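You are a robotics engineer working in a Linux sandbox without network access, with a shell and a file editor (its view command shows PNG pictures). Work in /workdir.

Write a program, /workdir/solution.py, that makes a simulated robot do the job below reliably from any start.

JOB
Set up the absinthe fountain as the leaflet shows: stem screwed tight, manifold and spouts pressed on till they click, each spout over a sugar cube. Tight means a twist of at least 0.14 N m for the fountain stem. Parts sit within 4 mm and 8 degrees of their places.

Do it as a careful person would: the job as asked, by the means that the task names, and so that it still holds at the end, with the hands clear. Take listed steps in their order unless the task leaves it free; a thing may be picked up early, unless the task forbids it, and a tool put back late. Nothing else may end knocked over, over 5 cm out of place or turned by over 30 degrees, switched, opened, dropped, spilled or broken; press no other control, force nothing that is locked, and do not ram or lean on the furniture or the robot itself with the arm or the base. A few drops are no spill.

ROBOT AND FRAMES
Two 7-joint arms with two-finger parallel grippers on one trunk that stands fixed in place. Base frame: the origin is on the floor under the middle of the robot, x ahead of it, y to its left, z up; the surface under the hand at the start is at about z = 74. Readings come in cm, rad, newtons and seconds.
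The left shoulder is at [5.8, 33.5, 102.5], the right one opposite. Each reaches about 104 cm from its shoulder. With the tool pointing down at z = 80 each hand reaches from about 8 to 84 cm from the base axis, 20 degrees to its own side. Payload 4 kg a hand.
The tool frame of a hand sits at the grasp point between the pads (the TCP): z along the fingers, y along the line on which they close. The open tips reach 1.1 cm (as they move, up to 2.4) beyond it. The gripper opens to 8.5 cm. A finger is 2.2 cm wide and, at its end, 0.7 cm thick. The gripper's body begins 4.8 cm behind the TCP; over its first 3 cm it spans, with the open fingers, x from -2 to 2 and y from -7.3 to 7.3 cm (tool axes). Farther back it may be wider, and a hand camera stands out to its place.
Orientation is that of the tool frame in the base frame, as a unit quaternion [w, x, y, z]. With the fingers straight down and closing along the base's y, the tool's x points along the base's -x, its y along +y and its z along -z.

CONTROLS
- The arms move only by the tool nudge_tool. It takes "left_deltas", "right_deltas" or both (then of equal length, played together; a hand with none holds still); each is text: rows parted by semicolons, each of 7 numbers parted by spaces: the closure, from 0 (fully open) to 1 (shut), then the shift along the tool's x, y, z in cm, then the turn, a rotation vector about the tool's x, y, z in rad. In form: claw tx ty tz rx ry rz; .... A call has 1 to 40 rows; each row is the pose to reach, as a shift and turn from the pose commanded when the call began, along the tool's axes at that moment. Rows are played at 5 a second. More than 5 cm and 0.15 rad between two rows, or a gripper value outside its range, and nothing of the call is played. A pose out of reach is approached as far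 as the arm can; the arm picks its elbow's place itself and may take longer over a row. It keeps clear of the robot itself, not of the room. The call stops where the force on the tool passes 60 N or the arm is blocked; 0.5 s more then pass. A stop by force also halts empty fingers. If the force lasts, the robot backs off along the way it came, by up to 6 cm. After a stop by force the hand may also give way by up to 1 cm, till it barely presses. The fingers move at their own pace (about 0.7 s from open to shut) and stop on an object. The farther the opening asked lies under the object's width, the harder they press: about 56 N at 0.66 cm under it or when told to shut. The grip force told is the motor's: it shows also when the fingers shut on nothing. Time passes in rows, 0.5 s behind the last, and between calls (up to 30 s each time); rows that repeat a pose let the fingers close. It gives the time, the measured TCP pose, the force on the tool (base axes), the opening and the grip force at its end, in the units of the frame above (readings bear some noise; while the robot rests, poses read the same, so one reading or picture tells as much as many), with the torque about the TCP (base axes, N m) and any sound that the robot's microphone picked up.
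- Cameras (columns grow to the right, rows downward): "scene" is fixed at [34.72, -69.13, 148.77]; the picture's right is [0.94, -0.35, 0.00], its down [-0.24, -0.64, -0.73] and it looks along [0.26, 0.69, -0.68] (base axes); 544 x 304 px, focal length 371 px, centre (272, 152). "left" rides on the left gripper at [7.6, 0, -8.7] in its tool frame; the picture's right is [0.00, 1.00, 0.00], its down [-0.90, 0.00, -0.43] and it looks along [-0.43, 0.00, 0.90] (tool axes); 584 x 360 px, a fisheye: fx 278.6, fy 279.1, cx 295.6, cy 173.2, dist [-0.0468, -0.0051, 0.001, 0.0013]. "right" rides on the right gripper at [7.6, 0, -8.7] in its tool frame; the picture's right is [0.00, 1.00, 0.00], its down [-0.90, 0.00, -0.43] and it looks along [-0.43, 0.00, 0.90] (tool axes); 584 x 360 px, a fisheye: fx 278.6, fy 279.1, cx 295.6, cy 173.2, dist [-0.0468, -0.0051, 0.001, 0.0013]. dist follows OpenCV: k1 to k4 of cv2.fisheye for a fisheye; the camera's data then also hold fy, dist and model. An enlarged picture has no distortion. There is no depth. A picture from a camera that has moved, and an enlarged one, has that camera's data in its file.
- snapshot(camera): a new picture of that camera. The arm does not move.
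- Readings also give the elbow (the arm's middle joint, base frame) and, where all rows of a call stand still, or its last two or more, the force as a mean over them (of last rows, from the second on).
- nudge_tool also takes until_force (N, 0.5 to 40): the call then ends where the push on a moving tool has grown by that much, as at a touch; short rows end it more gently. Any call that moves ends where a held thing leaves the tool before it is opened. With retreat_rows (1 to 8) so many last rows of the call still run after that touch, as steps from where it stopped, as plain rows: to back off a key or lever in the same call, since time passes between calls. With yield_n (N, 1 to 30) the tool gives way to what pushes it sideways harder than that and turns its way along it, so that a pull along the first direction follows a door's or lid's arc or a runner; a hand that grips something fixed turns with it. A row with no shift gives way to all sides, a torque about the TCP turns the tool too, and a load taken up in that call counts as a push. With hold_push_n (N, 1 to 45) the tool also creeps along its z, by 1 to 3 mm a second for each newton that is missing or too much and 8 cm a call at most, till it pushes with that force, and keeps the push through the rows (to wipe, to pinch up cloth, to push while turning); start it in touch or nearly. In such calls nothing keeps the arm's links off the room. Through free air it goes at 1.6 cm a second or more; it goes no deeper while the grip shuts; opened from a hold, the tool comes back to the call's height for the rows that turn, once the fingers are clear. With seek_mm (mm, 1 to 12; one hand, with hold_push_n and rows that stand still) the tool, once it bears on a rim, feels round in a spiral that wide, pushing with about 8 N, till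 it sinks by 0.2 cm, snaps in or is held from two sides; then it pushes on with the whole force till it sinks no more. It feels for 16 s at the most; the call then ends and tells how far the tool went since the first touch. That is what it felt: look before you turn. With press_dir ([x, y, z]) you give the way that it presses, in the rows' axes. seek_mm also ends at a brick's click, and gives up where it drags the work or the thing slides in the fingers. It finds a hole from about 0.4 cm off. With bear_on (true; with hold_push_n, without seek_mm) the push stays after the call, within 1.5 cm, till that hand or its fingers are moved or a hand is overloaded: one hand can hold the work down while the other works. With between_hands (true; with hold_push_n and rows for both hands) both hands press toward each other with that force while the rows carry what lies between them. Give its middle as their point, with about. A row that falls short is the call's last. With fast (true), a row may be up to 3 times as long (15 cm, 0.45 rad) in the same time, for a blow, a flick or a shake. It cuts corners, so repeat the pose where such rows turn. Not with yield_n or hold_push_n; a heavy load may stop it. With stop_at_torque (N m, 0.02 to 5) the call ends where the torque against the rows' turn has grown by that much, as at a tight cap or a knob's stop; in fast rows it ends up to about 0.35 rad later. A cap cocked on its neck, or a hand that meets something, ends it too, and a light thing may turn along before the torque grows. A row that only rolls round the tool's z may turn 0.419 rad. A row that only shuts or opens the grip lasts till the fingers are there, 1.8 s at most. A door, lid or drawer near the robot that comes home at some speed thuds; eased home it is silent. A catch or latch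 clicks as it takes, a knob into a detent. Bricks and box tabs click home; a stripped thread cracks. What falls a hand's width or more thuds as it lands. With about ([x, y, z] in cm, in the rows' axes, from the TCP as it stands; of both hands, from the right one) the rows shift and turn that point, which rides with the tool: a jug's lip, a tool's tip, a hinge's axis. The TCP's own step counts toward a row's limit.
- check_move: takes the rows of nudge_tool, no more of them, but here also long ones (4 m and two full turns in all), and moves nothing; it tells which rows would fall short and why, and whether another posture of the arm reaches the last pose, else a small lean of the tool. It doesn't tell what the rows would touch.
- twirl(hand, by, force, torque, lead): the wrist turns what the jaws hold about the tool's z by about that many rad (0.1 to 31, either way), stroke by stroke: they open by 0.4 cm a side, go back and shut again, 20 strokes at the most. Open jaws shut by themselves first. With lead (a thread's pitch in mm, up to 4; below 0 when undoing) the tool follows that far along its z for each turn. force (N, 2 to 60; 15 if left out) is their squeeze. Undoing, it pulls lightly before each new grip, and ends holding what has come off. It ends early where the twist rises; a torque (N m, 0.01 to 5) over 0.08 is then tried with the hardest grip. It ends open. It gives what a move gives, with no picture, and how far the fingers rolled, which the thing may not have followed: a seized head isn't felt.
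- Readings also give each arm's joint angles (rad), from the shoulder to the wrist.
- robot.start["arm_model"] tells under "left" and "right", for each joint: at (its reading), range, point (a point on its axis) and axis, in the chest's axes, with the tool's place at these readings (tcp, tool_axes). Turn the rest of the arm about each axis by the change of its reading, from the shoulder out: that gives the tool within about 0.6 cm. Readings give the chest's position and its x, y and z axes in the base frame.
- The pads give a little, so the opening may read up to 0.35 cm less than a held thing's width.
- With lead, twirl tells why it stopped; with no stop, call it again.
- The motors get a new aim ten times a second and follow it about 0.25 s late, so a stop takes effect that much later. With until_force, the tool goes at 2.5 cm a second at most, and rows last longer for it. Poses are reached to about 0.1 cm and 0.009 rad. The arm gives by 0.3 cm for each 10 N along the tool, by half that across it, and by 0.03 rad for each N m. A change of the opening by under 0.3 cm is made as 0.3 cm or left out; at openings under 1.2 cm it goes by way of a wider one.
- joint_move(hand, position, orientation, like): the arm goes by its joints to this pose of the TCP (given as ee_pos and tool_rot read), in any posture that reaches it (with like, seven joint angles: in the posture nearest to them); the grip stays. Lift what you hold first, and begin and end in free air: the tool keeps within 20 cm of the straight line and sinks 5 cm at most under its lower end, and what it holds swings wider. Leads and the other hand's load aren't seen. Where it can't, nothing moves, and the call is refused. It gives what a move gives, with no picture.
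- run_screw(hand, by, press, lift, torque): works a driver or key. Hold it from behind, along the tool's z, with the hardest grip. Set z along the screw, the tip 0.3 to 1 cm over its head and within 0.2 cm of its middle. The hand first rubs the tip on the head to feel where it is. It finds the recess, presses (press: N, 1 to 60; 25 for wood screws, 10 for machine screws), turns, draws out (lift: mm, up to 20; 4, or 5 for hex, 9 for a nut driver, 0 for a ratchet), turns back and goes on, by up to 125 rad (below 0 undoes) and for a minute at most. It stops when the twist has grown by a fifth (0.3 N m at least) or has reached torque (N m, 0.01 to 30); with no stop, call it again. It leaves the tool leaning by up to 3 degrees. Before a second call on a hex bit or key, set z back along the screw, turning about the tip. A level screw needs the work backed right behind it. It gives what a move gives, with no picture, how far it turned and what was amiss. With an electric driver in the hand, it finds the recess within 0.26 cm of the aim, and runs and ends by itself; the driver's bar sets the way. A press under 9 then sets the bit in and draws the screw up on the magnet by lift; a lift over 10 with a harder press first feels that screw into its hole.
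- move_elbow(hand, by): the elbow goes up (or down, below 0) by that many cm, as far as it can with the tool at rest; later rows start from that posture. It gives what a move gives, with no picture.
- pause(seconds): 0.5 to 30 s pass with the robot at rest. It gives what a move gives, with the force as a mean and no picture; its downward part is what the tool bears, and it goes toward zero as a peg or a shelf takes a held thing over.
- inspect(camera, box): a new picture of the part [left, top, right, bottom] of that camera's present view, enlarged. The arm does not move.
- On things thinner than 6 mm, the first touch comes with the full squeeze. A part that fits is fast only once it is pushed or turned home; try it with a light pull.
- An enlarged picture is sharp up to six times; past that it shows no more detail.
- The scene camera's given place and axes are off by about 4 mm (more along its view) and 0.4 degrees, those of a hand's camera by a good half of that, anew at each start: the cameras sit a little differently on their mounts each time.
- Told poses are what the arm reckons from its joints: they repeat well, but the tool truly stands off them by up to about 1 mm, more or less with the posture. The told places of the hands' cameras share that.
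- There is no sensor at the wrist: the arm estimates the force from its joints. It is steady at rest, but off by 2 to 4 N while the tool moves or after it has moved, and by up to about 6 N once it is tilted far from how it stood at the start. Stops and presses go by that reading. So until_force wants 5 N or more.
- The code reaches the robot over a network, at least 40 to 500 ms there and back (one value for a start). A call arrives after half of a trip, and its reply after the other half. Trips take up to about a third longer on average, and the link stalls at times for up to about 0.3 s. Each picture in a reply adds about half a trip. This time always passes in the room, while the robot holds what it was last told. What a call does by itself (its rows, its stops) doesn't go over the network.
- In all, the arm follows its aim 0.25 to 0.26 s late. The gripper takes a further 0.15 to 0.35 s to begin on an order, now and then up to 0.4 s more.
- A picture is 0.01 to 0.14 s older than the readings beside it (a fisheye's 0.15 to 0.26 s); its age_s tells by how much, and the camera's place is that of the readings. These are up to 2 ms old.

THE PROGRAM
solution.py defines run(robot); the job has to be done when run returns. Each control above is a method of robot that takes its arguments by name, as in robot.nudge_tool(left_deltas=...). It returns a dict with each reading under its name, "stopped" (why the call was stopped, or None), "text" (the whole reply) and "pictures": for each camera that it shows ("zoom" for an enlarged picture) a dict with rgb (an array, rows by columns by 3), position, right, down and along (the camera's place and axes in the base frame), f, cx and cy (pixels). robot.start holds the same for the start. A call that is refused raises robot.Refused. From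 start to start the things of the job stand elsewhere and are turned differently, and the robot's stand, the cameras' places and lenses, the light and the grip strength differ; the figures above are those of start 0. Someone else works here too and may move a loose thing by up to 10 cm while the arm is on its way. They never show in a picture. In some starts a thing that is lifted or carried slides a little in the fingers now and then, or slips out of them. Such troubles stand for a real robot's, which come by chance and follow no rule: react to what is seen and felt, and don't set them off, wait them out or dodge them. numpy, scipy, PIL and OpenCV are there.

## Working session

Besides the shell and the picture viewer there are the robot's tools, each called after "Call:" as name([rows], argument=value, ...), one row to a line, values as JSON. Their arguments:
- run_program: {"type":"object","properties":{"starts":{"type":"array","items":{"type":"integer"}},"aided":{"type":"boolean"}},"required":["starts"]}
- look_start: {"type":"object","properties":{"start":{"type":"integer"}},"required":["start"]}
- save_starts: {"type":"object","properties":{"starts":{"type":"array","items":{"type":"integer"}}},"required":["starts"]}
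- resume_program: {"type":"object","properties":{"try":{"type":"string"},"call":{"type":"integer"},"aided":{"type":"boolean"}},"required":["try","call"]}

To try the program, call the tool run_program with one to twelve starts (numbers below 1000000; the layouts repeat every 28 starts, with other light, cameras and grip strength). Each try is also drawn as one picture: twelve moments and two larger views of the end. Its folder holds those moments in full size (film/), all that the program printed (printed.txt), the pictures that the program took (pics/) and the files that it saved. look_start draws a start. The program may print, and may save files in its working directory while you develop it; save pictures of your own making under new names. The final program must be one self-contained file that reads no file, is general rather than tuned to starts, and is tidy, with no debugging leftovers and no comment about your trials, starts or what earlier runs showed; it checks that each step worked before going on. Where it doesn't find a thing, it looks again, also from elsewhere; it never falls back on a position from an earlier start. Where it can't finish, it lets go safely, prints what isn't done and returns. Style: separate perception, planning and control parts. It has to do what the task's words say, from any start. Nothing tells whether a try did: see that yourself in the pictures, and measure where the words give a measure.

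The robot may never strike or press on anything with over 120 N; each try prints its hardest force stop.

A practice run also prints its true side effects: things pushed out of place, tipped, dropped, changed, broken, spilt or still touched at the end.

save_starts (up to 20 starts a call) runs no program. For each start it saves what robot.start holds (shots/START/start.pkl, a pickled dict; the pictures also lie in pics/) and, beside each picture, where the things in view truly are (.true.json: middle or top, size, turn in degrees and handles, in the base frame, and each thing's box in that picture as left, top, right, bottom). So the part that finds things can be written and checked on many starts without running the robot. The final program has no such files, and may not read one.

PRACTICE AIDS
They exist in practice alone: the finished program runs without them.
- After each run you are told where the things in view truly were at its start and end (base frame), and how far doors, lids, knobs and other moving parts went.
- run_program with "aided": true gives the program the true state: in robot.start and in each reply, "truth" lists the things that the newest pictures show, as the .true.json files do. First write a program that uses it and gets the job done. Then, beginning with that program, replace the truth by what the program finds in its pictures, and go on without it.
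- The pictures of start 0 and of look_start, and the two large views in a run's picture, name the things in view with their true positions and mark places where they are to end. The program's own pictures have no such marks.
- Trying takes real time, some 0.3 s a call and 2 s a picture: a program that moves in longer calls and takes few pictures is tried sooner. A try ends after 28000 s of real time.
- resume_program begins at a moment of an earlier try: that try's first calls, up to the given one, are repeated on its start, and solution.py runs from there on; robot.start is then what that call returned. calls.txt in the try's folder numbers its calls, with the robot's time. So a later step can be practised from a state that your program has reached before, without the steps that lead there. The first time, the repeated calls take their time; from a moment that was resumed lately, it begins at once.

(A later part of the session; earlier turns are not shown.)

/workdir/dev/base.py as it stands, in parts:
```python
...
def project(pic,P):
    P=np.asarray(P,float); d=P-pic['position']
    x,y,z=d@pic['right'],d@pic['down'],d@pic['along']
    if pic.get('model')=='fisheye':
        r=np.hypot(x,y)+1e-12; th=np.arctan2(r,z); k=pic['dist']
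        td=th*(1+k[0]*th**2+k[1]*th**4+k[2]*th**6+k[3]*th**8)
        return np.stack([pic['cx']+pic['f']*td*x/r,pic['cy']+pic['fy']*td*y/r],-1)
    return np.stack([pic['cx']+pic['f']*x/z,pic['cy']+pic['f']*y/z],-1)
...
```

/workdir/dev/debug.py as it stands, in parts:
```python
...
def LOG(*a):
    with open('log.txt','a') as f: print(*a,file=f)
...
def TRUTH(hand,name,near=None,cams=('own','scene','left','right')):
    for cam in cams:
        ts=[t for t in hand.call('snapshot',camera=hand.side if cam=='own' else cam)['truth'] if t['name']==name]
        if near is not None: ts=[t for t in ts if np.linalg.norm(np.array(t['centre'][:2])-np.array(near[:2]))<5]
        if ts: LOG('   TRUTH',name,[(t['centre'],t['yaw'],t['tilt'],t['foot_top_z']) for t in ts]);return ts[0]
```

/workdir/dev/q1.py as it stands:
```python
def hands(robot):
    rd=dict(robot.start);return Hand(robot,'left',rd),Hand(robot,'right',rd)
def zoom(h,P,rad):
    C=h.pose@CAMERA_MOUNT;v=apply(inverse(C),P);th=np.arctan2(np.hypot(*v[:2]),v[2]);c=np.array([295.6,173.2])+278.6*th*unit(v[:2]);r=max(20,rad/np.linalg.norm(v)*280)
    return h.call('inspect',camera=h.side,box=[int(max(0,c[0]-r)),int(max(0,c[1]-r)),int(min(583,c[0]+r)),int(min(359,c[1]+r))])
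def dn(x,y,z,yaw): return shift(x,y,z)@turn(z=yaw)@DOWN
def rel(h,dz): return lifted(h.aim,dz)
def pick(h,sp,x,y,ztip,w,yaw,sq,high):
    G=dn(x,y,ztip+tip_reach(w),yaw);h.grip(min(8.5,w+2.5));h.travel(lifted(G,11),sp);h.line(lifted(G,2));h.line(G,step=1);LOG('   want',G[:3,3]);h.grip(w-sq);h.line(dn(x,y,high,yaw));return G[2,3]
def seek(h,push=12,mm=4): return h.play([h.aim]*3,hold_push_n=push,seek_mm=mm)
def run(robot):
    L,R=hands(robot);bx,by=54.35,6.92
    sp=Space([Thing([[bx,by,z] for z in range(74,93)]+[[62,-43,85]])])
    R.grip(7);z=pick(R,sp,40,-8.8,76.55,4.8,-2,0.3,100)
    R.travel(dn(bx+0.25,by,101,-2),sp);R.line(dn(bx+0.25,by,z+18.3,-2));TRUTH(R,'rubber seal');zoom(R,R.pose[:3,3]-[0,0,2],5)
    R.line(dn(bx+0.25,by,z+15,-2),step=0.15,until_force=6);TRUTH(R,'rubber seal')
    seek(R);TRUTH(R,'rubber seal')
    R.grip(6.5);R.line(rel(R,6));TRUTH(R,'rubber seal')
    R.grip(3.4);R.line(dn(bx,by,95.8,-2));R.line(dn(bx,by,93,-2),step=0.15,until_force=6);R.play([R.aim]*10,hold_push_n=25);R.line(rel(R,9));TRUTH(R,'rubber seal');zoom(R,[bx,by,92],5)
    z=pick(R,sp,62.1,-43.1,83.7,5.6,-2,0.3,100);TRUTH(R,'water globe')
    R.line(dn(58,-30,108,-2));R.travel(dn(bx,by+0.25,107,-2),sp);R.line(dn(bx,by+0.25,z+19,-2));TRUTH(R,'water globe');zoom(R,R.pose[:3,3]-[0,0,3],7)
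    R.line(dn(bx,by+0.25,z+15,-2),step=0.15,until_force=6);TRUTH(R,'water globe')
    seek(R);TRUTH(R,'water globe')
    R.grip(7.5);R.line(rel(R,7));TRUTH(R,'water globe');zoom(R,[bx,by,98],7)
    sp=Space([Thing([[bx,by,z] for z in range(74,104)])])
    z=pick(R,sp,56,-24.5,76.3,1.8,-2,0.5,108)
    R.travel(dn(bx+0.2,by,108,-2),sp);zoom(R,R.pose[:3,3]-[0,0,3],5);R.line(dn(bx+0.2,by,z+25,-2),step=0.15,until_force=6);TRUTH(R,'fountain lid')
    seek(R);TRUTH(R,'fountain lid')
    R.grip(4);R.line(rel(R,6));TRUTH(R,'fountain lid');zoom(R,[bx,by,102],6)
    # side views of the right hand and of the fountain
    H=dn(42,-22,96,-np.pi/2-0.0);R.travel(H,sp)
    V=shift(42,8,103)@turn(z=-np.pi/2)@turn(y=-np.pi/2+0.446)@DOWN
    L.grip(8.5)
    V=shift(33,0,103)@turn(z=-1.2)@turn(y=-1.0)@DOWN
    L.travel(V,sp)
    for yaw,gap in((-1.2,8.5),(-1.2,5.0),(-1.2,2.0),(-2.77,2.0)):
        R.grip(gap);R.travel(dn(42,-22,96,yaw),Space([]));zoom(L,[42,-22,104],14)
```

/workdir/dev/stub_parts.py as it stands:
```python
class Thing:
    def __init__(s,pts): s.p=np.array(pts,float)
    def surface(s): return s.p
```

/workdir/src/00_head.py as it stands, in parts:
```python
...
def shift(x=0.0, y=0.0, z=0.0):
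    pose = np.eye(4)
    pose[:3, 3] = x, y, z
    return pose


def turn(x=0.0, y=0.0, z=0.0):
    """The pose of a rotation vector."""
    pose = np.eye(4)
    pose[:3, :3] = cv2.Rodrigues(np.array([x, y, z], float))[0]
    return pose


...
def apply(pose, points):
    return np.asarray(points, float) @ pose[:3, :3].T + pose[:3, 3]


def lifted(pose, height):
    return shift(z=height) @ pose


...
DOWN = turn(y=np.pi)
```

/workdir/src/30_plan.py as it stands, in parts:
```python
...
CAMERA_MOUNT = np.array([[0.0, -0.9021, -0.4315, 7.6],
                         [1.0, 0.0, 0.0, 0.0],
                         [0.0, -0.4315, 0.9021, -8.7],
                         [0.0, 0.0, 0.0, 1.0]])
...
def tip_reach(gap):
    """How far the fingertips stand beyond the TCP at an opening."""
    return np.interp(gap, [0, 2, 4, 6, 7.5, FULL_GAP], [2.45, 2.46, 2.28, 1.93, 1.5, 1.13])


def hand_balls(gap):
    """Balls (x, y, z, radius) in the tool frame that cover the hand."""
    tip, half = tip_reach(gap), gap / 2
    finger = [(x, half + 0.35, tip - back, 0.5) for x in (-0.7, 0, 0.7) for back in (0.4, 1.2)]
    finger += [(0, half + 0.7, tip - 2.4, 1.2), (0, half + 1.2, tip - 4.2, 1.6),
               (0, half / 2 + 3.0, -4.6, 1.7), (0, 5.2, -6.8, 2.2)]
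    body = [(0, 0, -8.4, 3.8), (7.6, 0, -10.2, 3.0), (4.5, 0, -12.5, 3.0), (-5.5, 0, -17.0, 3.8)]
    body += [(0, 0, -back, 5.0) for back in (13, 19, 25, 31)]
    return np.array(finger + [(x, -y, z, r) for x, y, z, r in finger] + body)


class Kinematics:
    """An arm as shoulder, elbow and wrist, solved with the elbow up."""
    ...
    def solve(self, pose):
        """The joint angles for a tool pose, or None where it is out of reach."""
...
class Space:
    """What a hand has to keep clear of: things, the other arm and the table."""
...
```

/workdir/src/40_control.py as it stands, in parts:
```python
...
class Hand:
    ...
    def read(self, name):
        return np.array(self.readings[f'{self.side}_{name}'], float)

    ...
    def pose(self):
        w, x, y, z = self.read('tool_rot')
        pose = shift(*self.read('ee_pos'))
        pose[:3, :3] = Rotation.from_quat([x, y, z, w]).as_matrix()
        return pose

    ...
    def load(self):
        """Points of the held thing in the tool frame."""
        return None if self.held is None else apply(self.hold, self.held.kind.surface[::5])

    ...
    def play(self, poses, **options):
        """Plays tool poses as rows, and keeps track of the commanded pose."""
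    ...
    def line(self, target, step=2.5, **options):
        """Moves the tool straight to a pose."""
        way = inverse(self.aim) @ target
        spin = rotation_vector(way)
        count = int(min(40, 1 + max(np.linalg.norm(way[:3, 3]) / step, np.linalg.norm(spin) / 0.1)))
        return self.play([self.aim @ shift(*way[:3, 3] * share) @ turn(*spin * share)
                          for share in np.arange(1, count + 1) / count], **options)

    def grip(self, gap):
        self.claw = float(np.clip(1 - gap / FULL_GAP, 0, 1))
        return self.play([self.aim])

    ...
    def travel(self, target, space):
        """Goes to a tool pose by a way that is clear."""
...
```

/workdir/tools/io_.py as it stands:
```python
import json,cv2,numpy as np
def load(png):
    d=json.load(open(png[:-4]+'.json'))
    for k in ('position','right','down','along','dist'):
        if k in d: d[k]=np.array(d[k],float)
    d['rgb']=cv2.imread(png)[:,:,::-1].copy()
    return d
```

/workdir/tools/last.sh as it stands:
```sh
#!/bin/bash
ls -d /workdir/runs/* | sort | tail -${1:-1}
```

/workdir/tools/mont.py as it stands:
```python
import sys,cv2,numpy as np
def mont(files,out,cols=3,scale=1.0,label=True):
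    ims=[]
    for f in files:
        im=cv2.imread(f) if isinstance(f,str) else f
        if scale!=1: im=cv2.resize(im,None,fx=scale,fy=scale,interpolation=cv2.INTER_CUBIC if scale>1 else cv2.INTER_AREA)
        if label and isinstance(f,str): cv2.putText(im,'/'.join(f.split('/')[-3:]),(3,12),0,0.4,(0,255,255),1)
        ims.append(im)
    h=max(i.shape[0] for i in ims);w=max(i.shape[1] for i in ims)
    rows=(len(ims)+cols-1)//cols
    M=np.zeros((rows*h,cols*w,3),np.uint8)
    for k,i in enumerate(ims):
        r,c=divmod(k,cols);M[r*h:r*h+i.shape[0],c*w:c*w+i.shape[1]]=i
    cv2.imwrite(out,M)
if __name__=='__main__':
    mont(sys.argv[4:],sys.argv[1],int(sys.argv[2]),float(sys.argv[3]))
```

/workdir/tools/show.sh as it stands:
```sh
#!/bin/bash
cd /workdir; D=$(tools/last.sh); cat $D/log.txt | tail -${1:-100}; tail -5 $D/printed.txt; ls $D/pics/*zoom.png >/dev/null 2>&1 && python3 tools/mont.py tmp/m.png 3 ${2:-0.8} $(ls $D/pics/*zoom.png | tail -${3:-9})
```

View /workdir/tmp/m.png

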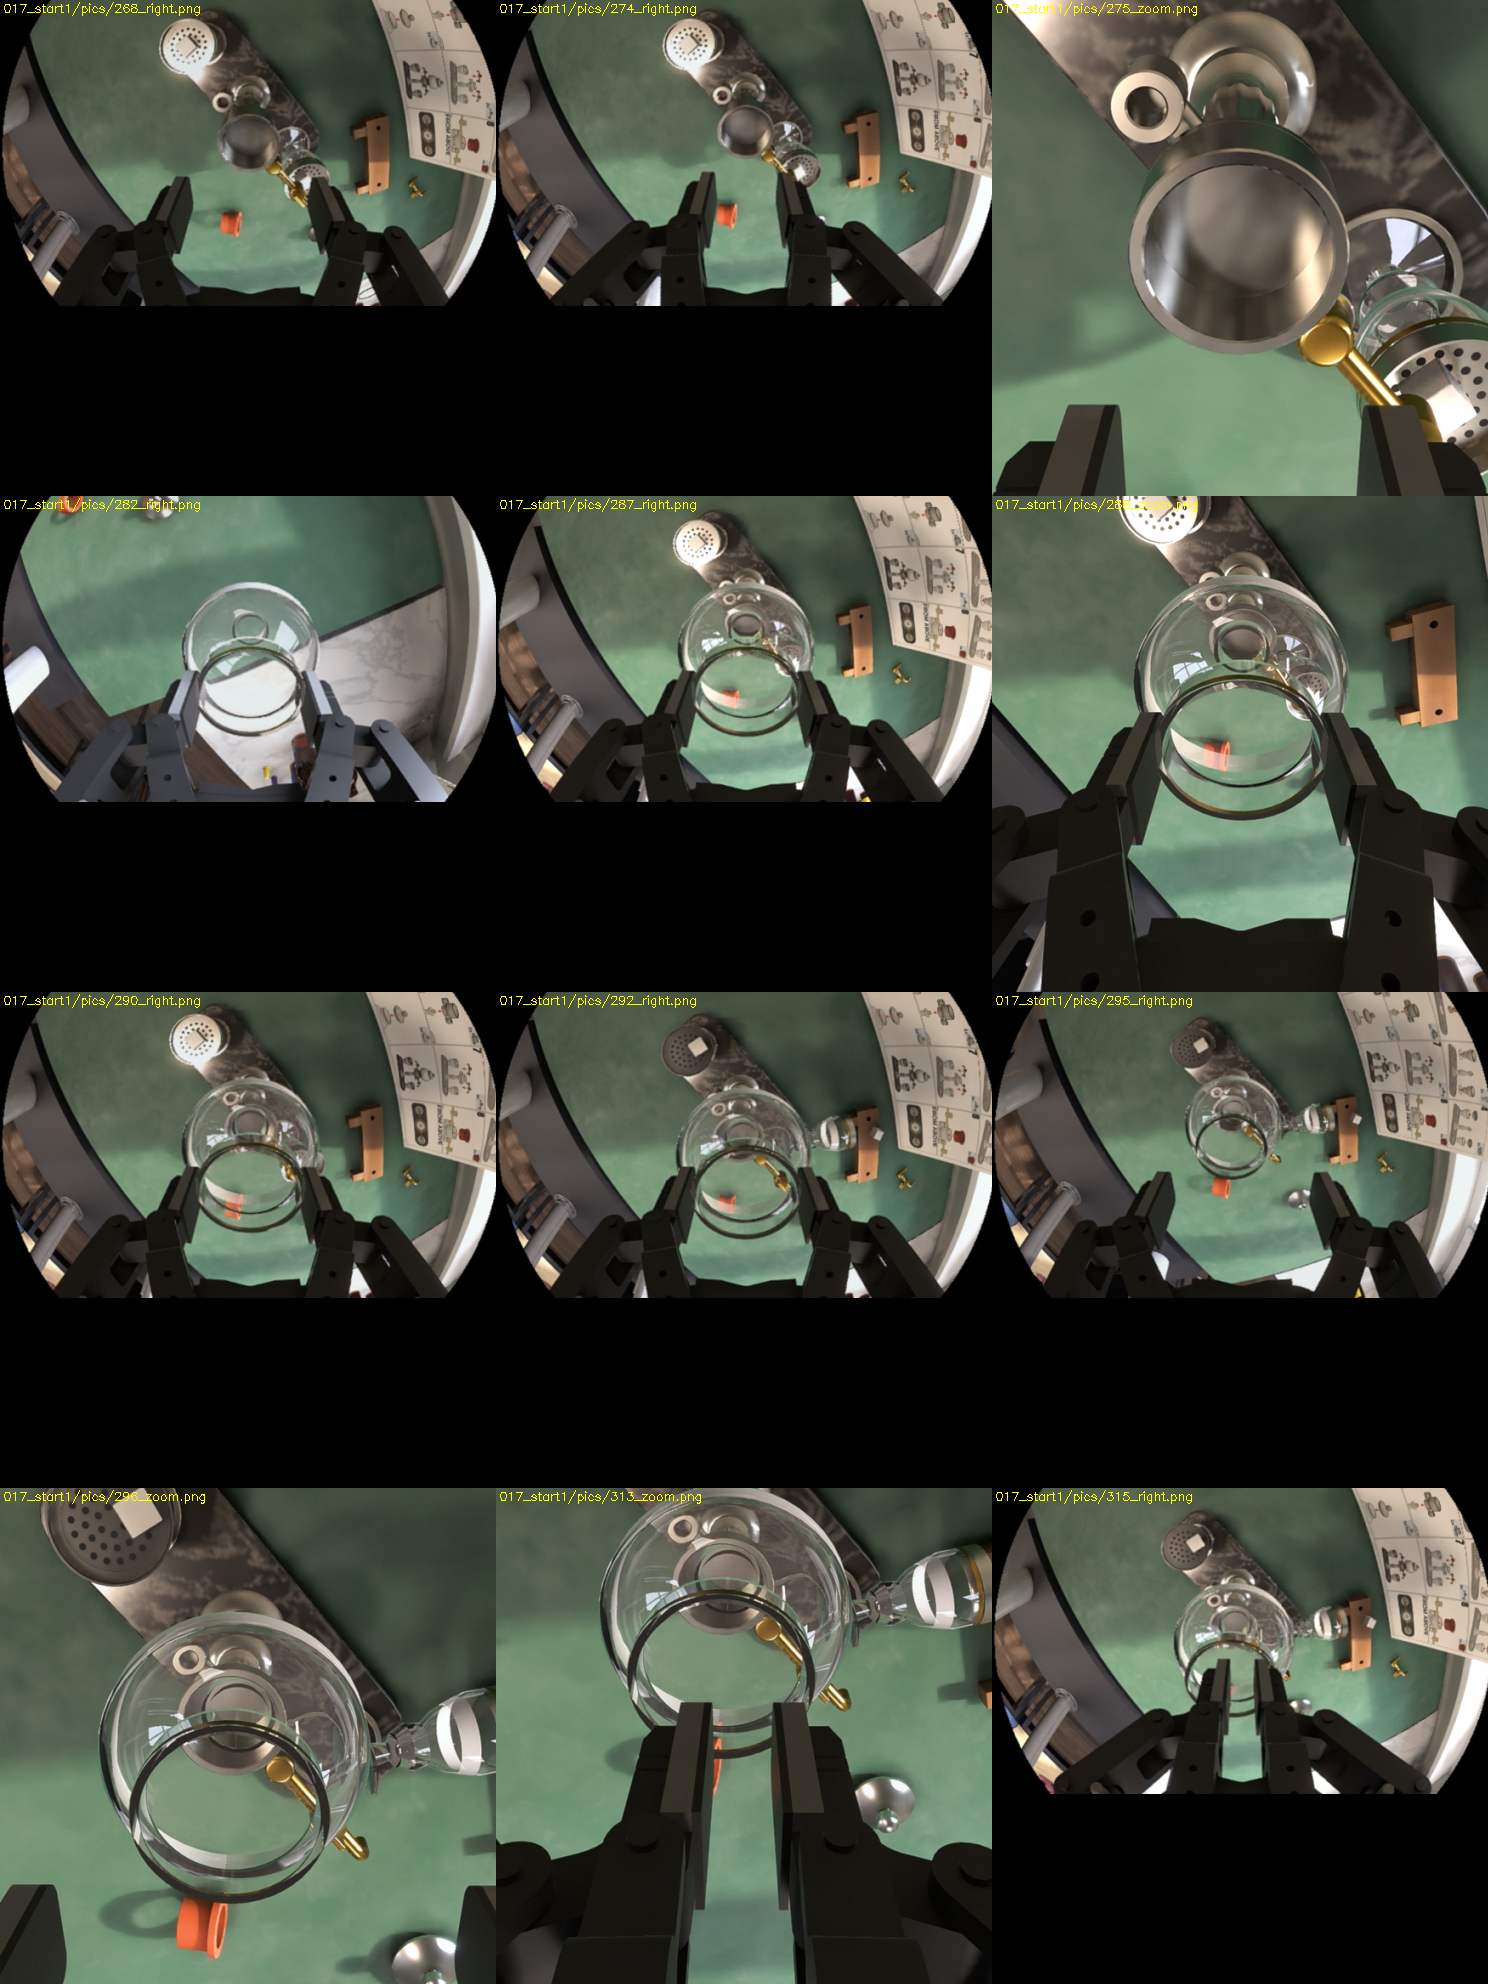

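```bash
cd /workdir
python3 - <<'E'
s=open('dev/q1.py').read()
a=s.index("    R.grip(7);");b=s.index("    # side views")
s=s[:a]+'''    G=dn(40,-8.8,76.4+tip_reach(4.2),-2);z=G[2,3];R.grip(7);R.travel(lifted(G,11),sp);R.line(G)
    for g in(4.6,4.2,3.8): R.grip(g);zoom(R,[40,-8.8,76],5)
    TRUTH(R,'rubber seal')
    R.line(dn(40,-8.8,100,-2))
    R.travel(dn(bx,by,101,-2),sp);R.line(dn(bx,by,z+18.3,-2));TRUTH(R,'rubber seal');zoom(R,R.pose[:3,3]-[0,0,2],5)
    R.line(dn(bx,by,z+15,-2),step=0.15,until_force=6);TRUTH(R,'rubber seal')
    R.grip(6.5);R.line(rel(R,6));TRUTH(R,'rubber seal')
    R.grip(3.4);R.line(dn(bx,by,95.8,-2));R.line(dn(bx,by,93,-2),step=0.15,until_force=6);R.play([R.aim]*10,hold_push_n=25);R.line(rel(R,9));TRUTH(R,'rubber seal');zoom(R,[bx,by,92],5)
    z=pick(R,sp,62.1,-43.1,83.7,5.6,-2,0.3,100)
    R.line(dn(58,-30,108,-2));R.travel(dn(bx,by,107,-2),sp);R.line(dn(bx,by,z+19,-2));TRUTH(R,'water globe')
    R.line(dn(bx,by,z+15,-2),step=0.15,until_force=6);TRUTH(R,'water globe')
    R.play([R.aim]*8,hold_push_n=15);TRUTH(R,'water globe')
    R.grip(7.5);R.line(rel(R,7));TRUTH(R,'water globe');zoom(R,[bx,by,98],7)
    sp=Space([Thing([[bx,by,z] for z in range(74,104)])])
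    z=pick(R,sp,56,-24.5,76.3,1.8,-2,0.5,108)
    R.travel(dn(bx,by,108,-2),sp);zoom(R,R.pose[:3,3]-[0,0,3],5);R.line(dn(bx,by,z+25,-2),step=0.15,until_force=6);TRUTH(R,'fountain lid')
    R.grip(4);R.line(rel(R,6));TRUTH(R,'fountain lid');zoom(R,[bx,by,102],6)
'''+s[b:]
s=s.replace("V=shift(33,0,103)@turn(z=-1.2)@turn(y=-1.0)@DOWN","V=shift(33,0,103)@turn(z=-1.2)@turn(y=-1.0)@DOWN@turn(z=np.pi*FLIP)").replace("def hands","FLIP=0\ndef hands")
open('dev/q1.py','w').write(s)
E
cat > tmp/t1.py <<'E'
import pickle,time
exec(open('src/00_head.py').read()+open('src/30_plan.py').read())
np.set_printoptions(precision=3,suppress=True)
s=pickle.load(open('shots/1/start.pkl','rb'))
K=Kinematics(s['arm_model']['left'],s['chest position'])
for f in (0,1):
  for x in (33,38,44):
    V=shift(x,0,103)@turn(z=-1.2)@turn(y=-1.0)@DOWN@turn(z=np.pi*f);print(f,x,K.solve(V),V[:3,2],(V@CAMERA_MOUNT)[:3,2:].T)
E
python3 tmp/t1.py
```

```text
0 33 None [ 0.305 -0.784 -0.54 ] [[  0.36   -0.925  -0.124]
 [ 28.859  10.65  101.305]]
0 38 [ 0.368  0.108  0.     2.359 -1.74   0.683 -0.82 ] [ 0.305 -0.784 -0.54 ] [[  0.36   -0.925  -0.124]
 [ 33.859  10.65  101.305]]
0 44 [ 0.296  0.222  0.     2.206 -1.632  0.724 -0.888] [ 0.305 -0.784 -0.54 ] [[  0.36   -0.925  -0.124]
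 [ 39.859  10.65  101.305]]
1 33 None [ 0.305 -0.784 -0.54 ] [[  0.191  -0.49   -0.851]
 [ 31.835   2.996 114.096]]
1 38 [ 0.368  0.108  0.     2.359 -1.74   0.683  2.322] [ 0.305 -0.784 -0.54 ] [[  0.191  -0.49   -0.851]
 [ 36.835   2.996 114.096]]
1 44 [ 0.296  0.222  0.     2.206 -1.632  0.724  2.253] [ 0.305 -0.784 -0.54 ] [[  0.191  -0.49   -0.851]
 [ 42.835   2.996 114.096]]
```

```bash
cd /workdir && sed -i 's/V=shift(33,0,103)/V=shift(39,0,104)/; s/dn(42,-22,96/dn(45,-22,96/g; s/zoom(L,\[42,-22,104\],14)/zoom(L,[45,-22,104],15)/' dev/q1.py && cat src/00_head.py dev/stub_parts.py src/30_plan.py src/40_control.py dev/debug.py dev/q1.py > solution.py
```

```text
(no output)
```

Call:
resume_program(try="013_start1", call=217, aided=true)

```text
start 1: the program ran to its end; ended at 706 s after 77 calls; force stops 0; side effects: none; picture: runs/018_start1/film.png
truly, at the start (base frame, cm): fountain base middle [54.4, 7.0, 75.5], turned -76.0 degrees; absinthe glass middle [68.9, 43.5, 78.4], turned -64.0 degrees; sugar grille middle [55.7, 35.8, 74.8], turned 144.0 degrees; sugar cube middle [70.8, -9.7, 76.8], turned -106.0 degrees; absinthe glass middle [37.0, 18.7, 78.4], turned -70.0 degrees; sugar grille middle [45.5, 33.2, 74.8], turned 100.0 degrees; sugar cube middle [70.2, -13.4, 76.8], turned -92.0 degrees; drip spout middle [38.1, -36.7, 74.7], turned -89.0 degrees; drip spout middle [79.6, -25.5, 74.7], turned -63.0 degrees; rubber seal middle [40.0, -8.8, 75.5], turned 74.0 degrees; water globe middle [62.1, -43.1, 79.5], turned 165.0 degrees; fountain lid middle [56.0, -24.5, 76.0], turned 48.0 degrees; fountain stem middle [70.6, 16.4, 75.6], turned -92.0 degrees; manifold middle [45.5, -23.3, 76.5], turned -95.0 degrees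; spout block middle [69.3, -11.4, 75.0], turned -99.0 degrees
truly, at the end (base frame, cm): fountain base middle [54.4, 6.9, 75.5], turned -76.0 degrees; absinthe glass middle [51.9, 16.4, 79.6], turned -64.0 degrees; sugar grille middle [52.0, 16.3, 84.1], turned 144.0 degrees; sugar cube middle [56.9, -2.6, 85.2], turned -76.0 degrees; absinthe glass middle [56.9, -2.8, 79.9], turned -68.0 degrees; sugar grille middle [57.2, -3.3, 84.4], turned 98.0 degrees; sugar cube middle [52.0, 16.2, 84.8], turned -76.0 degrees; drip spout middle [56.1, 0.7, 90.0], turned -74.0 degrees; drip spout middle [79.6, -25.5, 74.7], turned -63.0 degrees; water globe middle [54.4, 7.0, 96.2], turned 165.0 degrees; fountain stem middle [54.4, 6.9, 82.0], turned 82.0 degrees; manifold middle [54.4, 6.9, 89.3], turned -76.0 degrees; spout block middle [69.3, -11.4, 75.0], turned -99.0 degrees
```

```bash
cd /workdir; tools/show.sh 120 0.62 12 | grep -v "snapshot\|inspect\| joint " | cut -c1-200; D=$(tools/last.sh); python3 tools/mont.py tmp/m.png 4 0.62 $D/pics/*zoom.png
```

```text
#1 564.5 r nudge  p=39.99 -35.01 104.95 F=-1.9 1.9 0.3 g=7.06/0.1 
#3 570.1 r nudge  p=40.00 -8.87 78.61 F=-0.9 -0.1 1.9 g=7.06/0.1 
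#4 571.7 r nudge  p=39.98 -8.86 78.67 F=-1.0 -0.2 2.5 g=4.68/0.9 
#6 573.8 r nudge  p=39.98 -8.86 78.68 F=-1.1 0.3 2.2 g=4.29/0.8 
#8 575.8 r nudge  p=39.98 -8.86 78.67 F=-1.6 0.5 3.4 g=3.82/1.9 
   TRUTH rubber seal [([40.0, -8.8, 75.5], 75.0, 0, [74.0, 77.0])]
#11 580.4 r nudge  p=40.02 -8.74 99.96 F=-0.2 -0.5 1.0 g=3.82/1.9 
#13 585.3 r nudge  p=54.35 6.96 96.91 F=0.8 -0.4 1.0 g=3.82/1.3 
   TRUTH rubber seal [([54.4, 7.0, 93.7], 75.0, 0, [92.2, 95.2])]
#16 590.1 r nudge until_force=6 p=54.29 7.05 95.72 F=-0.3 2.3 2.9 g=4.64/35.8 stopped in row 14 (right hand): UNTIL
   TRUTH rubber seal [([54.2, 6.7, 92.8], 78.0, 15, [90.6, 95.1])]
#18 592.8 r nudge  p=54.35 7.13 95.77 F=0.7 0.1 0.8 g=6.55/0.1 
#19 594.2 r nudge  p=54.32 6.94 101.57 F=0.1 0.2 -0.4 g=6.55/0.1 
   TRUTH rubber seal [([54.2, 6.7, 92.8], 78.0, 15, [90.6, 95.0])]
#21 596.5 r nudge  p=54.33 6.94 101.59 F=0.3 0.1 0.3 g=3.43/0.0 
#22 598.0 r nudge  p=54.47 6.95 96.18 F=2.1 2.5 7.5 g=3.43/0.3 
#23 600.0 r nudge until_force=6 p=54.45 6.86 96.20 F=0.3 0.8 3.1 g=3.47/0.8 stopped in row 5 (right hand): UNTIL
#24 602.8 r nudge hold_push_n=25 p=54.61 7.11 94.87 F=1.0 1.8 21.4 g=3.51/2.8 
#25 604.7 r nudge  p=54.56 6.90 102.27 F=-0.1 0.0 0.8 g=3.43/0.1 
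   TRUTH rubber seal [([54.4, 6.9, 91.0], 77.0, 1, [89.4, 92.6])]
#28 607.6 r nudge  p=54.57 6.90 102.28 F=-0.1 -0.1 0.9 g=8.11/0.1 
#30 612.9 r nudge  p=62.08 -43.04 87.67 F=0.9 0.4 1.4 g=8.11/0.0 
#31 615.1 r nudge  p=62.11 -43.13 85.76 F=-1.0 0.5 1.1 g=8.11/0.0 
   want [ 62.1 -43.1  85.7]
#32 616.8 r nudge  p=62.14 -43.11 85.76 F=-1.1 -0.1 1.4 g=5.54/19.4 
#33 618.9 r nudge  p=62.11 -43.10 100.07 F=-0.2 -1.3 -2.2 g=5.54/19.7 
#34 621.2 r nudge  p=58.01 -30.04 108.06 F=0.2 -1.1 -0.6 g=5.54/20.4 
#36 625.3 r nudge  p=54.34 6.84 104.76 F=0.1 0.1 -0.6 g=5.54/19.6 
   TRUTH water globe [([54.4, 6.9, 98.5], 165.0, 0, [93.0, 104.0])]
#38 630.6 r nudge until_force=6 p=54.28 6.89 102.48 F=-1.1 0.0 2.3 g=5.54/20.0 stopped in row 19 (right hand): UNTIL
   TRUTH water globe [([54.4, 6.9, 96.2], 165.0, 0, [90.7, 101.8])]
#40 633.7 r nudge hold_push_n=15 p=54.32 6.92 102.39 F=-1.9 -0.6 12.9 g=5.54/20.2 
   TRUTH water globe [([54.4, 7.0, 96.2], 165.0, 0, [90.6, 101.7])]
#42 636.6 r nudge  p=54.32 6.91 102.40 F=-0.9 0.0 1.1 g=7.49/0.0 
#43 638.0 r nudge  p=54.38 7.00 108.33 F=-0.3 -0.3 0.5 g=7.49/0.1 
   TRUTH water globe [([54.4, 7.0, 96.2], 165.0, 0, [90.6, 101.7])]
#46 640.7 r nudge  p=54.39 6.98 108.35 F=0.0 0.5 0.0 g=4.29/0.2 
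#50 649.3 r nudge  p=56.06 -24.49 80.78 F=0.4 0.2 1.4 g=4.29/0.0 
#51 650.8 r nudge  p=55.99 -24.51 78.76 F=-0.4 0.2 1.5 g=4.29/0.0 
   want [ 56.   -24.5   78.76]
#52 652.3 r nudge  p=55.98 -24.51 78.78 F=-0.2 0.0 1.8 g=1.79/19.0 
#53 655.6 r nudge  p=55.98 -24.52 108.03 F=-1.1 -0.4 -0.7 g=1.79/18.8 
#57 665.9 r nudge until_force=6 p=54.35 6.91 105.62 F=-0.5 0.4 1.4 g=1.79/19.3 stopped in row 21 (right hand): UNTIL
   TRUTH fountain lid [([54.4, 7.0, 102.9], 48.0, 0, [100.8, 105.0])]
#59 668.2 r nudge  p=54.35 6.91 105.62 F=-0.4 0.3 1.0 g=4.1/0.0 
   TRUTH fountain lid [([54.4, 7.0, 102.9], 48.0, 0, [100.8, 105.0])]
#64 677.8 l nudge  p=45.04 39.99 104.98 F=1.7 0.4 -0.5 g=8.5/0.0 
#66 688.6 r nudge  p=45.06 -22.01 96.04 F=1.0 0.1 0.6 g=8.5/0.0 
#69 693.2 r nudge  p=45.06 -22.03 96.03 F=1.2 -0.2 -0.1 g=4.99/0.1 
#72 696.4 r nudge  p=45.06 -22.03 96.03 F=1.5 -0.1 -0.1 g=1.99/0.0 
#75 699.2 r nudge  p=45.05 -22.03 96.03 F=1.0 -0.3 -0.1 g=1.99/0.1 
```

View /workdir/tmp/m.png

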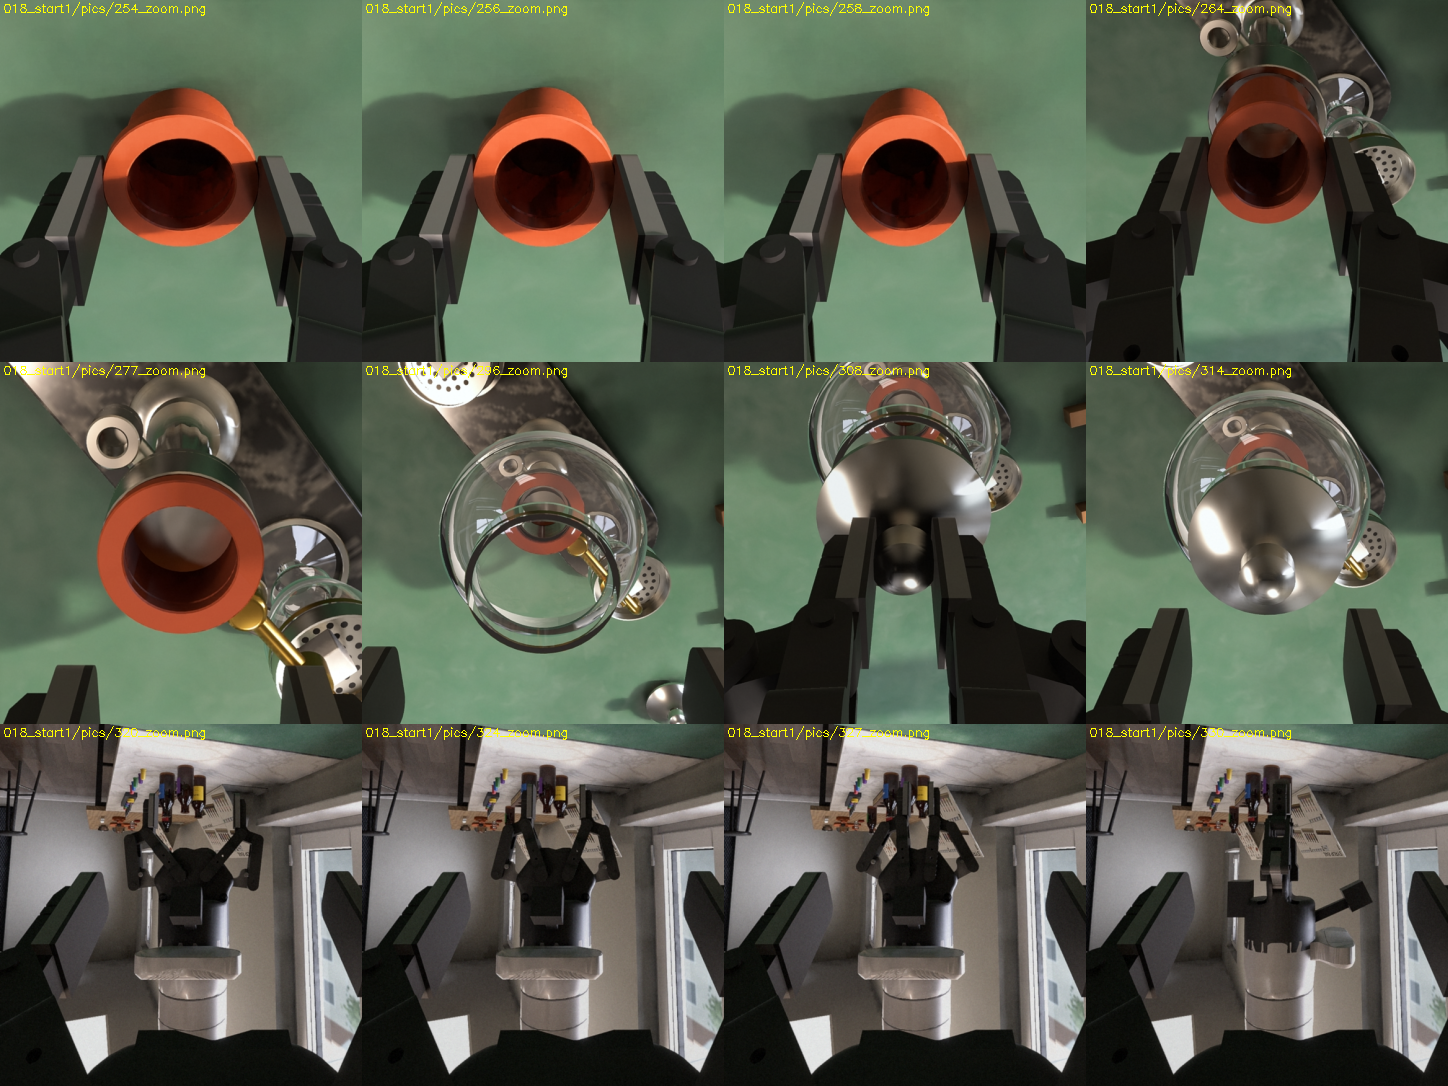

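```bash
cd /workdir
python3 - <<'E'
s=open('src/30_plan.py').read()
a=s.index("    finger += [(0, half + 0.7");b=s.index("    return np.array(finger")
s=s[:a]+'''    finger += [(0, half + 0.6, tip - 2.3, 1.2), (0, half + 0.8, tip - 3.8, 1.4), (0, half + 1.9, tip - 5.2, 1.4),
               (0, half * 0.55 + 3.6, -6.0, 1.6), (0, half * 0.25 + 4.6, -8.4, 1.8)]
    body = [(0, 0, -6.4, 2.2), (0, 0, -10.0, 3.9), (8.0, 0, -9.8, 2.2), (5.0, 0, -11.5, 1.8), (-3.8, 0, -11.0, 2.8)]
    body += [(5.6, y, -16.2, 2.8) for y in (-3, 0, 3)] + [(0, 0, -back, 4.8) for back in (14, 18, 22, 26, 31)]
'''+s[b:]
open('src/30_plan.py','w').write(s)
E
cat > tmp/t2.py <<'E'
import sys;sys.path[:0]=['tools','dev']
from io_ import load
from base import project
exec(open('src/00_head.py').read()+open('src/30_plan.py').read())
import glob
from mont import mont
fs=sorted(glob.glob('runs/018_start1/pics/*zoom.png'))[-4:];out=[]
for f,(yaw,gap) in zip(fs,((-1.2,8.5),(-1.2,5.0),(-1.2,2.0),(-2.77,2.0))):
    p=load(f);im=cv2.resize(cv2.convertScaleAbs(cv2.imread(f),alpha=2.2),None,fx=2,fy=2,interpolation=cv2.INTER_CUBIC);B=hand_balls(gap);T=shift(45.05,-22.03,96.03)@turn(z=yaw)@DOWN
    P=apply(T,B[:,:3]);U=project(p,P)*2
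    for u,P_,r in zip(U,P,B[:,3]): cv2.circle(im,tuple(int(v) for v in u),int(2*r*p['f']/((P_-p['position'])@p['along'])),(0,255,0),1)
    out.append(im[150:1000,330:1020])
mont([out[0],out[2],out[3]],'tmp/m.png',3,0.75)
E
python3 tmp/t2.py
```

```text
(no output)
```

View /workdir/tmp/m.png

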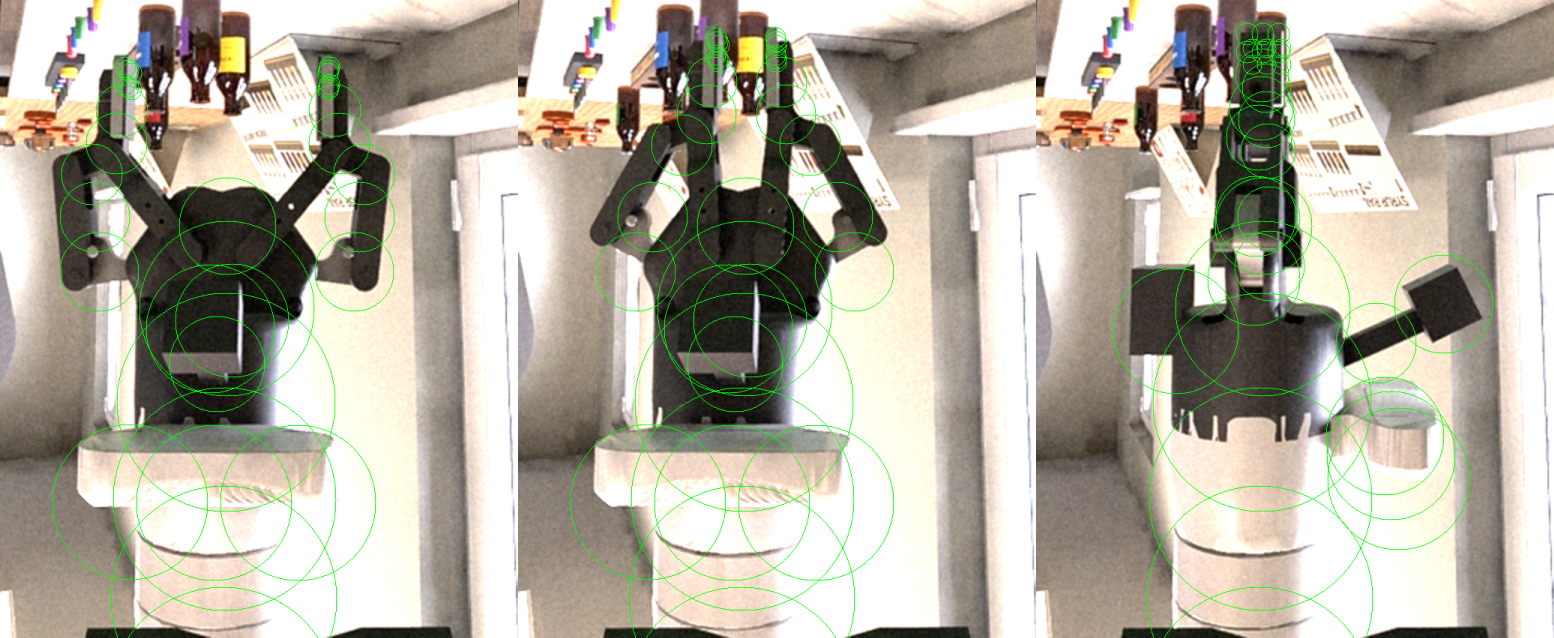

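```bash
cd /workdir && python3 - <<'E'
s=open('src/30_plan.py').read()
a=s.index("    finger = [(x, half + 0.35");b=s.index("    return np.array(finger")
s=s[:a]+'''    finger = [(x, half + out, tip - back, radius) for x in (-0.65, 0, 0.65)
              for out, back, radius in ((0.35, 0.4, 0.45), (0.65, 1.2, 0.7))]
    finger += [(0, half + 0.6, tip - 2.4, 1.15), (0, half + 0.8, tip - 3.8, 1.4), (0, half + 1.9, tip - 5.2, 1.4),
               (0, half * 0.55 + 3.6, -5.8, 1.6), (0, half * 0.25 + 4.9, -7.9, 1.8)]
    body = [(0, 0, -6.6, 2.2), (0, 0, -10.0, 3.9), (8.0, 0, -9.8, 2.2), (5.0, 0, -11.5, 1.8), (-4.2, 0, -10.0, 2.8)]
    body += [(5.6, y, -15.4, 2.6) for y in (-2.6, 0, 2.6)] + [(0, 0, -back, 4.8) for back in (14, 18, 22, 26, 31)]
'''+s[b:]
open('src/30_plan.py','w').write(s)
s=open('dev/q1.py').read()
open('dev/qlib.py','w').write(s[:s.index('def run')])
E
cat > dev/q2.py <<'E'
def trials(L,name,x,y,z,yaw,offs,clear):
    for dx,dy in offs:
        LOG('--- offset',dx,dy)
        L.line(dn(x+dx,y+dy,z+clear,yaw));L.line(dn(x+dx,y+dy,z-0.3,yaw),step=0.15,until_force=5);h=L.pose[2,3]-z;LOG('   height',round(h,2))
        if h>0.2: seek(L,8,4);LOG('   height',round(L.pose[2,3]-z,2))
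        TRUTH(L,name,(x,y));L.line(lifted(L.aim,clear))
def run(robot):
    L,R=hands(robot);bx,by=54.4,7.0;u=np.array([np.cos(np.radians(-76)),np.sin(np.radians(-76))])
    sp=Space([Thing([[bx,by,z] for z in range(74,89)]+[[62,-43,85],[37,18.7,83],[68.9,43.5,83]])])
    R.grip(6);R.line(rel(R,10));R.travel(dn(38,-35,105,-2),sp)
    x,y=np.array([bx,by])-9.7*u;yaw=1.8
    z=pick(L,sp,68.9,43.5,80.4,5.5,yaw,0.3,90)
    L.travel(dn(x,y,z+5,yaw),sp)
    trials(L,'absinthe glass',x,y,z+1.2,yaw,[(0,0),(0.2,0),(-0.2,0),(0,0.2),(0,-0.2),(0.22,0.22),(-0.22,0.22),(0.05,0.05)],1.2)
    L.line(rel(L,-1.2),step=0.15,until_force=5);L.grip(7.5);L.line(rel(L,9));t=TRUTH(L,'absinthe glass',(x,y));x,y=t['centre'][:2]
    z=pick(L,sp,55.7,35.8,74.75,5.7,yaw,0.3,91)
    L.travel(dn(x,y,z+13,yaw),sp)
    trials(L,'sugar grille',x,y,z+9.3,yaw,[(0,0),(0.2,0),(-0.2,0),(0,0.2),(0,-0.2),(0.22,0.22),(-0.22,0.22),(0.05,0.05)],1.3)
    L.line(rel(L,-1.3),step=0.15,until_force=5);L.grip(7.5);L.line(rel(L,9));TRUTH(L,'sugar grille',(x,y));TRUTH(L,'absinthe glass',(x,y))
    L.travel(dn(38,40,105,1.8),sp)
    G=dn(40,-8.8,75.8+2.46,-2)@shift(y=1.8);R.grip(2.3);R.travel(lifted(G,11),sp);R.line(lifted(G,2.5));R.line(G,step=0.5,until_force=8)
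    for g in(1.5,1.0,0.6): R.grip(g);zoom(R,[40,-8.8,76],5)
    TRUTH(R,'rubber seal');R.line(lifted(G,6));TRUTH(R,'rubber seal');zoom(R,[40,-8.8,82],5);R.line(G);R.grip(2.3);R.line(lifted(G,8));TRUTH(R,'rubber seal')
E
cat src/00_head.py dev/stub_parts.py src/30_plan.py src/40_control.py dev/debug.py dev/qlib.py dev/q2.py > solution.py
```

```text
(no output)
```

Call:
resume_program(try="008_start1", call=38, aided=true)

```text
start 1: the program crashed; ended at 357 s after 56 calls; force stops 0; side effects: none; picture: runs/019_start1/film.png
truly, at the start (base frame, cm): fountain base middle [54.4, 7.0, 75.5], turned -76.0 degrees; absinthe glass middle [68.9, 43.5, 78.4], turned -64.0 degrees; sugar grille middle [55.7, 35.8, 74.8], turned 144.0 degrees; sugar cube middle [70.8, -9.7, 76.8], turned -106.0 degrees; absinthe glass middle [37.0, 18.7, 78.4], turned -70.0 degrees; sugar grille middle [45.5, 33.2, 74.8], turned 100.0 degrees; sugar cube middle [70.2, -13.4, 76.8], turned -92.0 degrees; drip spout middle [38.1, -36.7, 74.7], turned -89.0 degrees; drip spout middle [79.6, -25.5, 74.7], turned -63.0 degrees; rubber seal middle [40.0, -8.8, 75.5], turned 74.0 degrees; water globe middle [62.1, -43.1, 79.5], turned 165.0 degrees; fountain lid middle [56.0, -24.5, 76.0], turned 48.0 degrees; fountain stem middle [70.6, 16.4, 75.6], turned -92.0 degrees; manifold middle [45.5, -23.3, 76.5], turned -95.0 degrees; spout block middle [69.3, -11.4, 75.0], turned -99.0 degrees
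truly, at the end (base frame, cm): fountain base middle [54.3, 6.9, 75.5], turned -76.0 degrees; absinthe glass middle [51.9, 16.4, 80.0], turned -65.0 degrees; sugar grille middle [57.9, 30.2, 74.8], turned 155.0 degrees; sugar cube middle [70.8, -9.7, 76.8], turned -106.0 degrees; absinthe glass middle [37.0, 18.7, 78.4], turned -70.0 degrees; sugar grille middle [45.5, 33.2, 74.8], turned 100.0 degrees; sugar cube middle [70.2, -13.4, 76.8], turned -92.0 degrees; drip spout middle [38.1, -36.7, 74.7], turned -89.0 degrees; drip spout middle [79.6, -25.5, 74.7], turned -63.0 degrees; rubber seal middle [40.0, -8.8, 75.5], turned 74.0 degrees; water globe middle [62.1, -43.1, 79.5], turned 165.0 degrees; fountain lid middle [56.0, -24.5, 76.0], turned 48.0 degrees; fountain stem middle [54.3, 6.9, 82.0], turned 81.0 degrees; manifold middle [45.5, -23.3, 76.5], turned -95.0 degrees; fountain leaflet middle [87.9, 5.0, 87.3], turned -90.0 degrees; spout block middle [69.3, -11.4, 75.0], turned -99.0 degrees
Traceback (most recent call last):
  File "solution.py", line 379, in run
    L.travel(dn(x,y,z+13,yaw),sp)
    ~~~~~~~~^^^^^^^^^^^^^^^^^^^^^
  File "solution.py", line 322, in travel
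    self.swing(goal, target)
    ~~~~~~~~~~^^^^^^^^^^^^^^
  File "solution.py", line 312, in swing
    raise Trouble(f'the {self.side} arm was stopped on its way: {reply["stopped"]}')
<run_path>.Trouble: the left arm was stopped on its way: stopped (left hand): the held thing left the tool; the commanded pose is now the measured one
```

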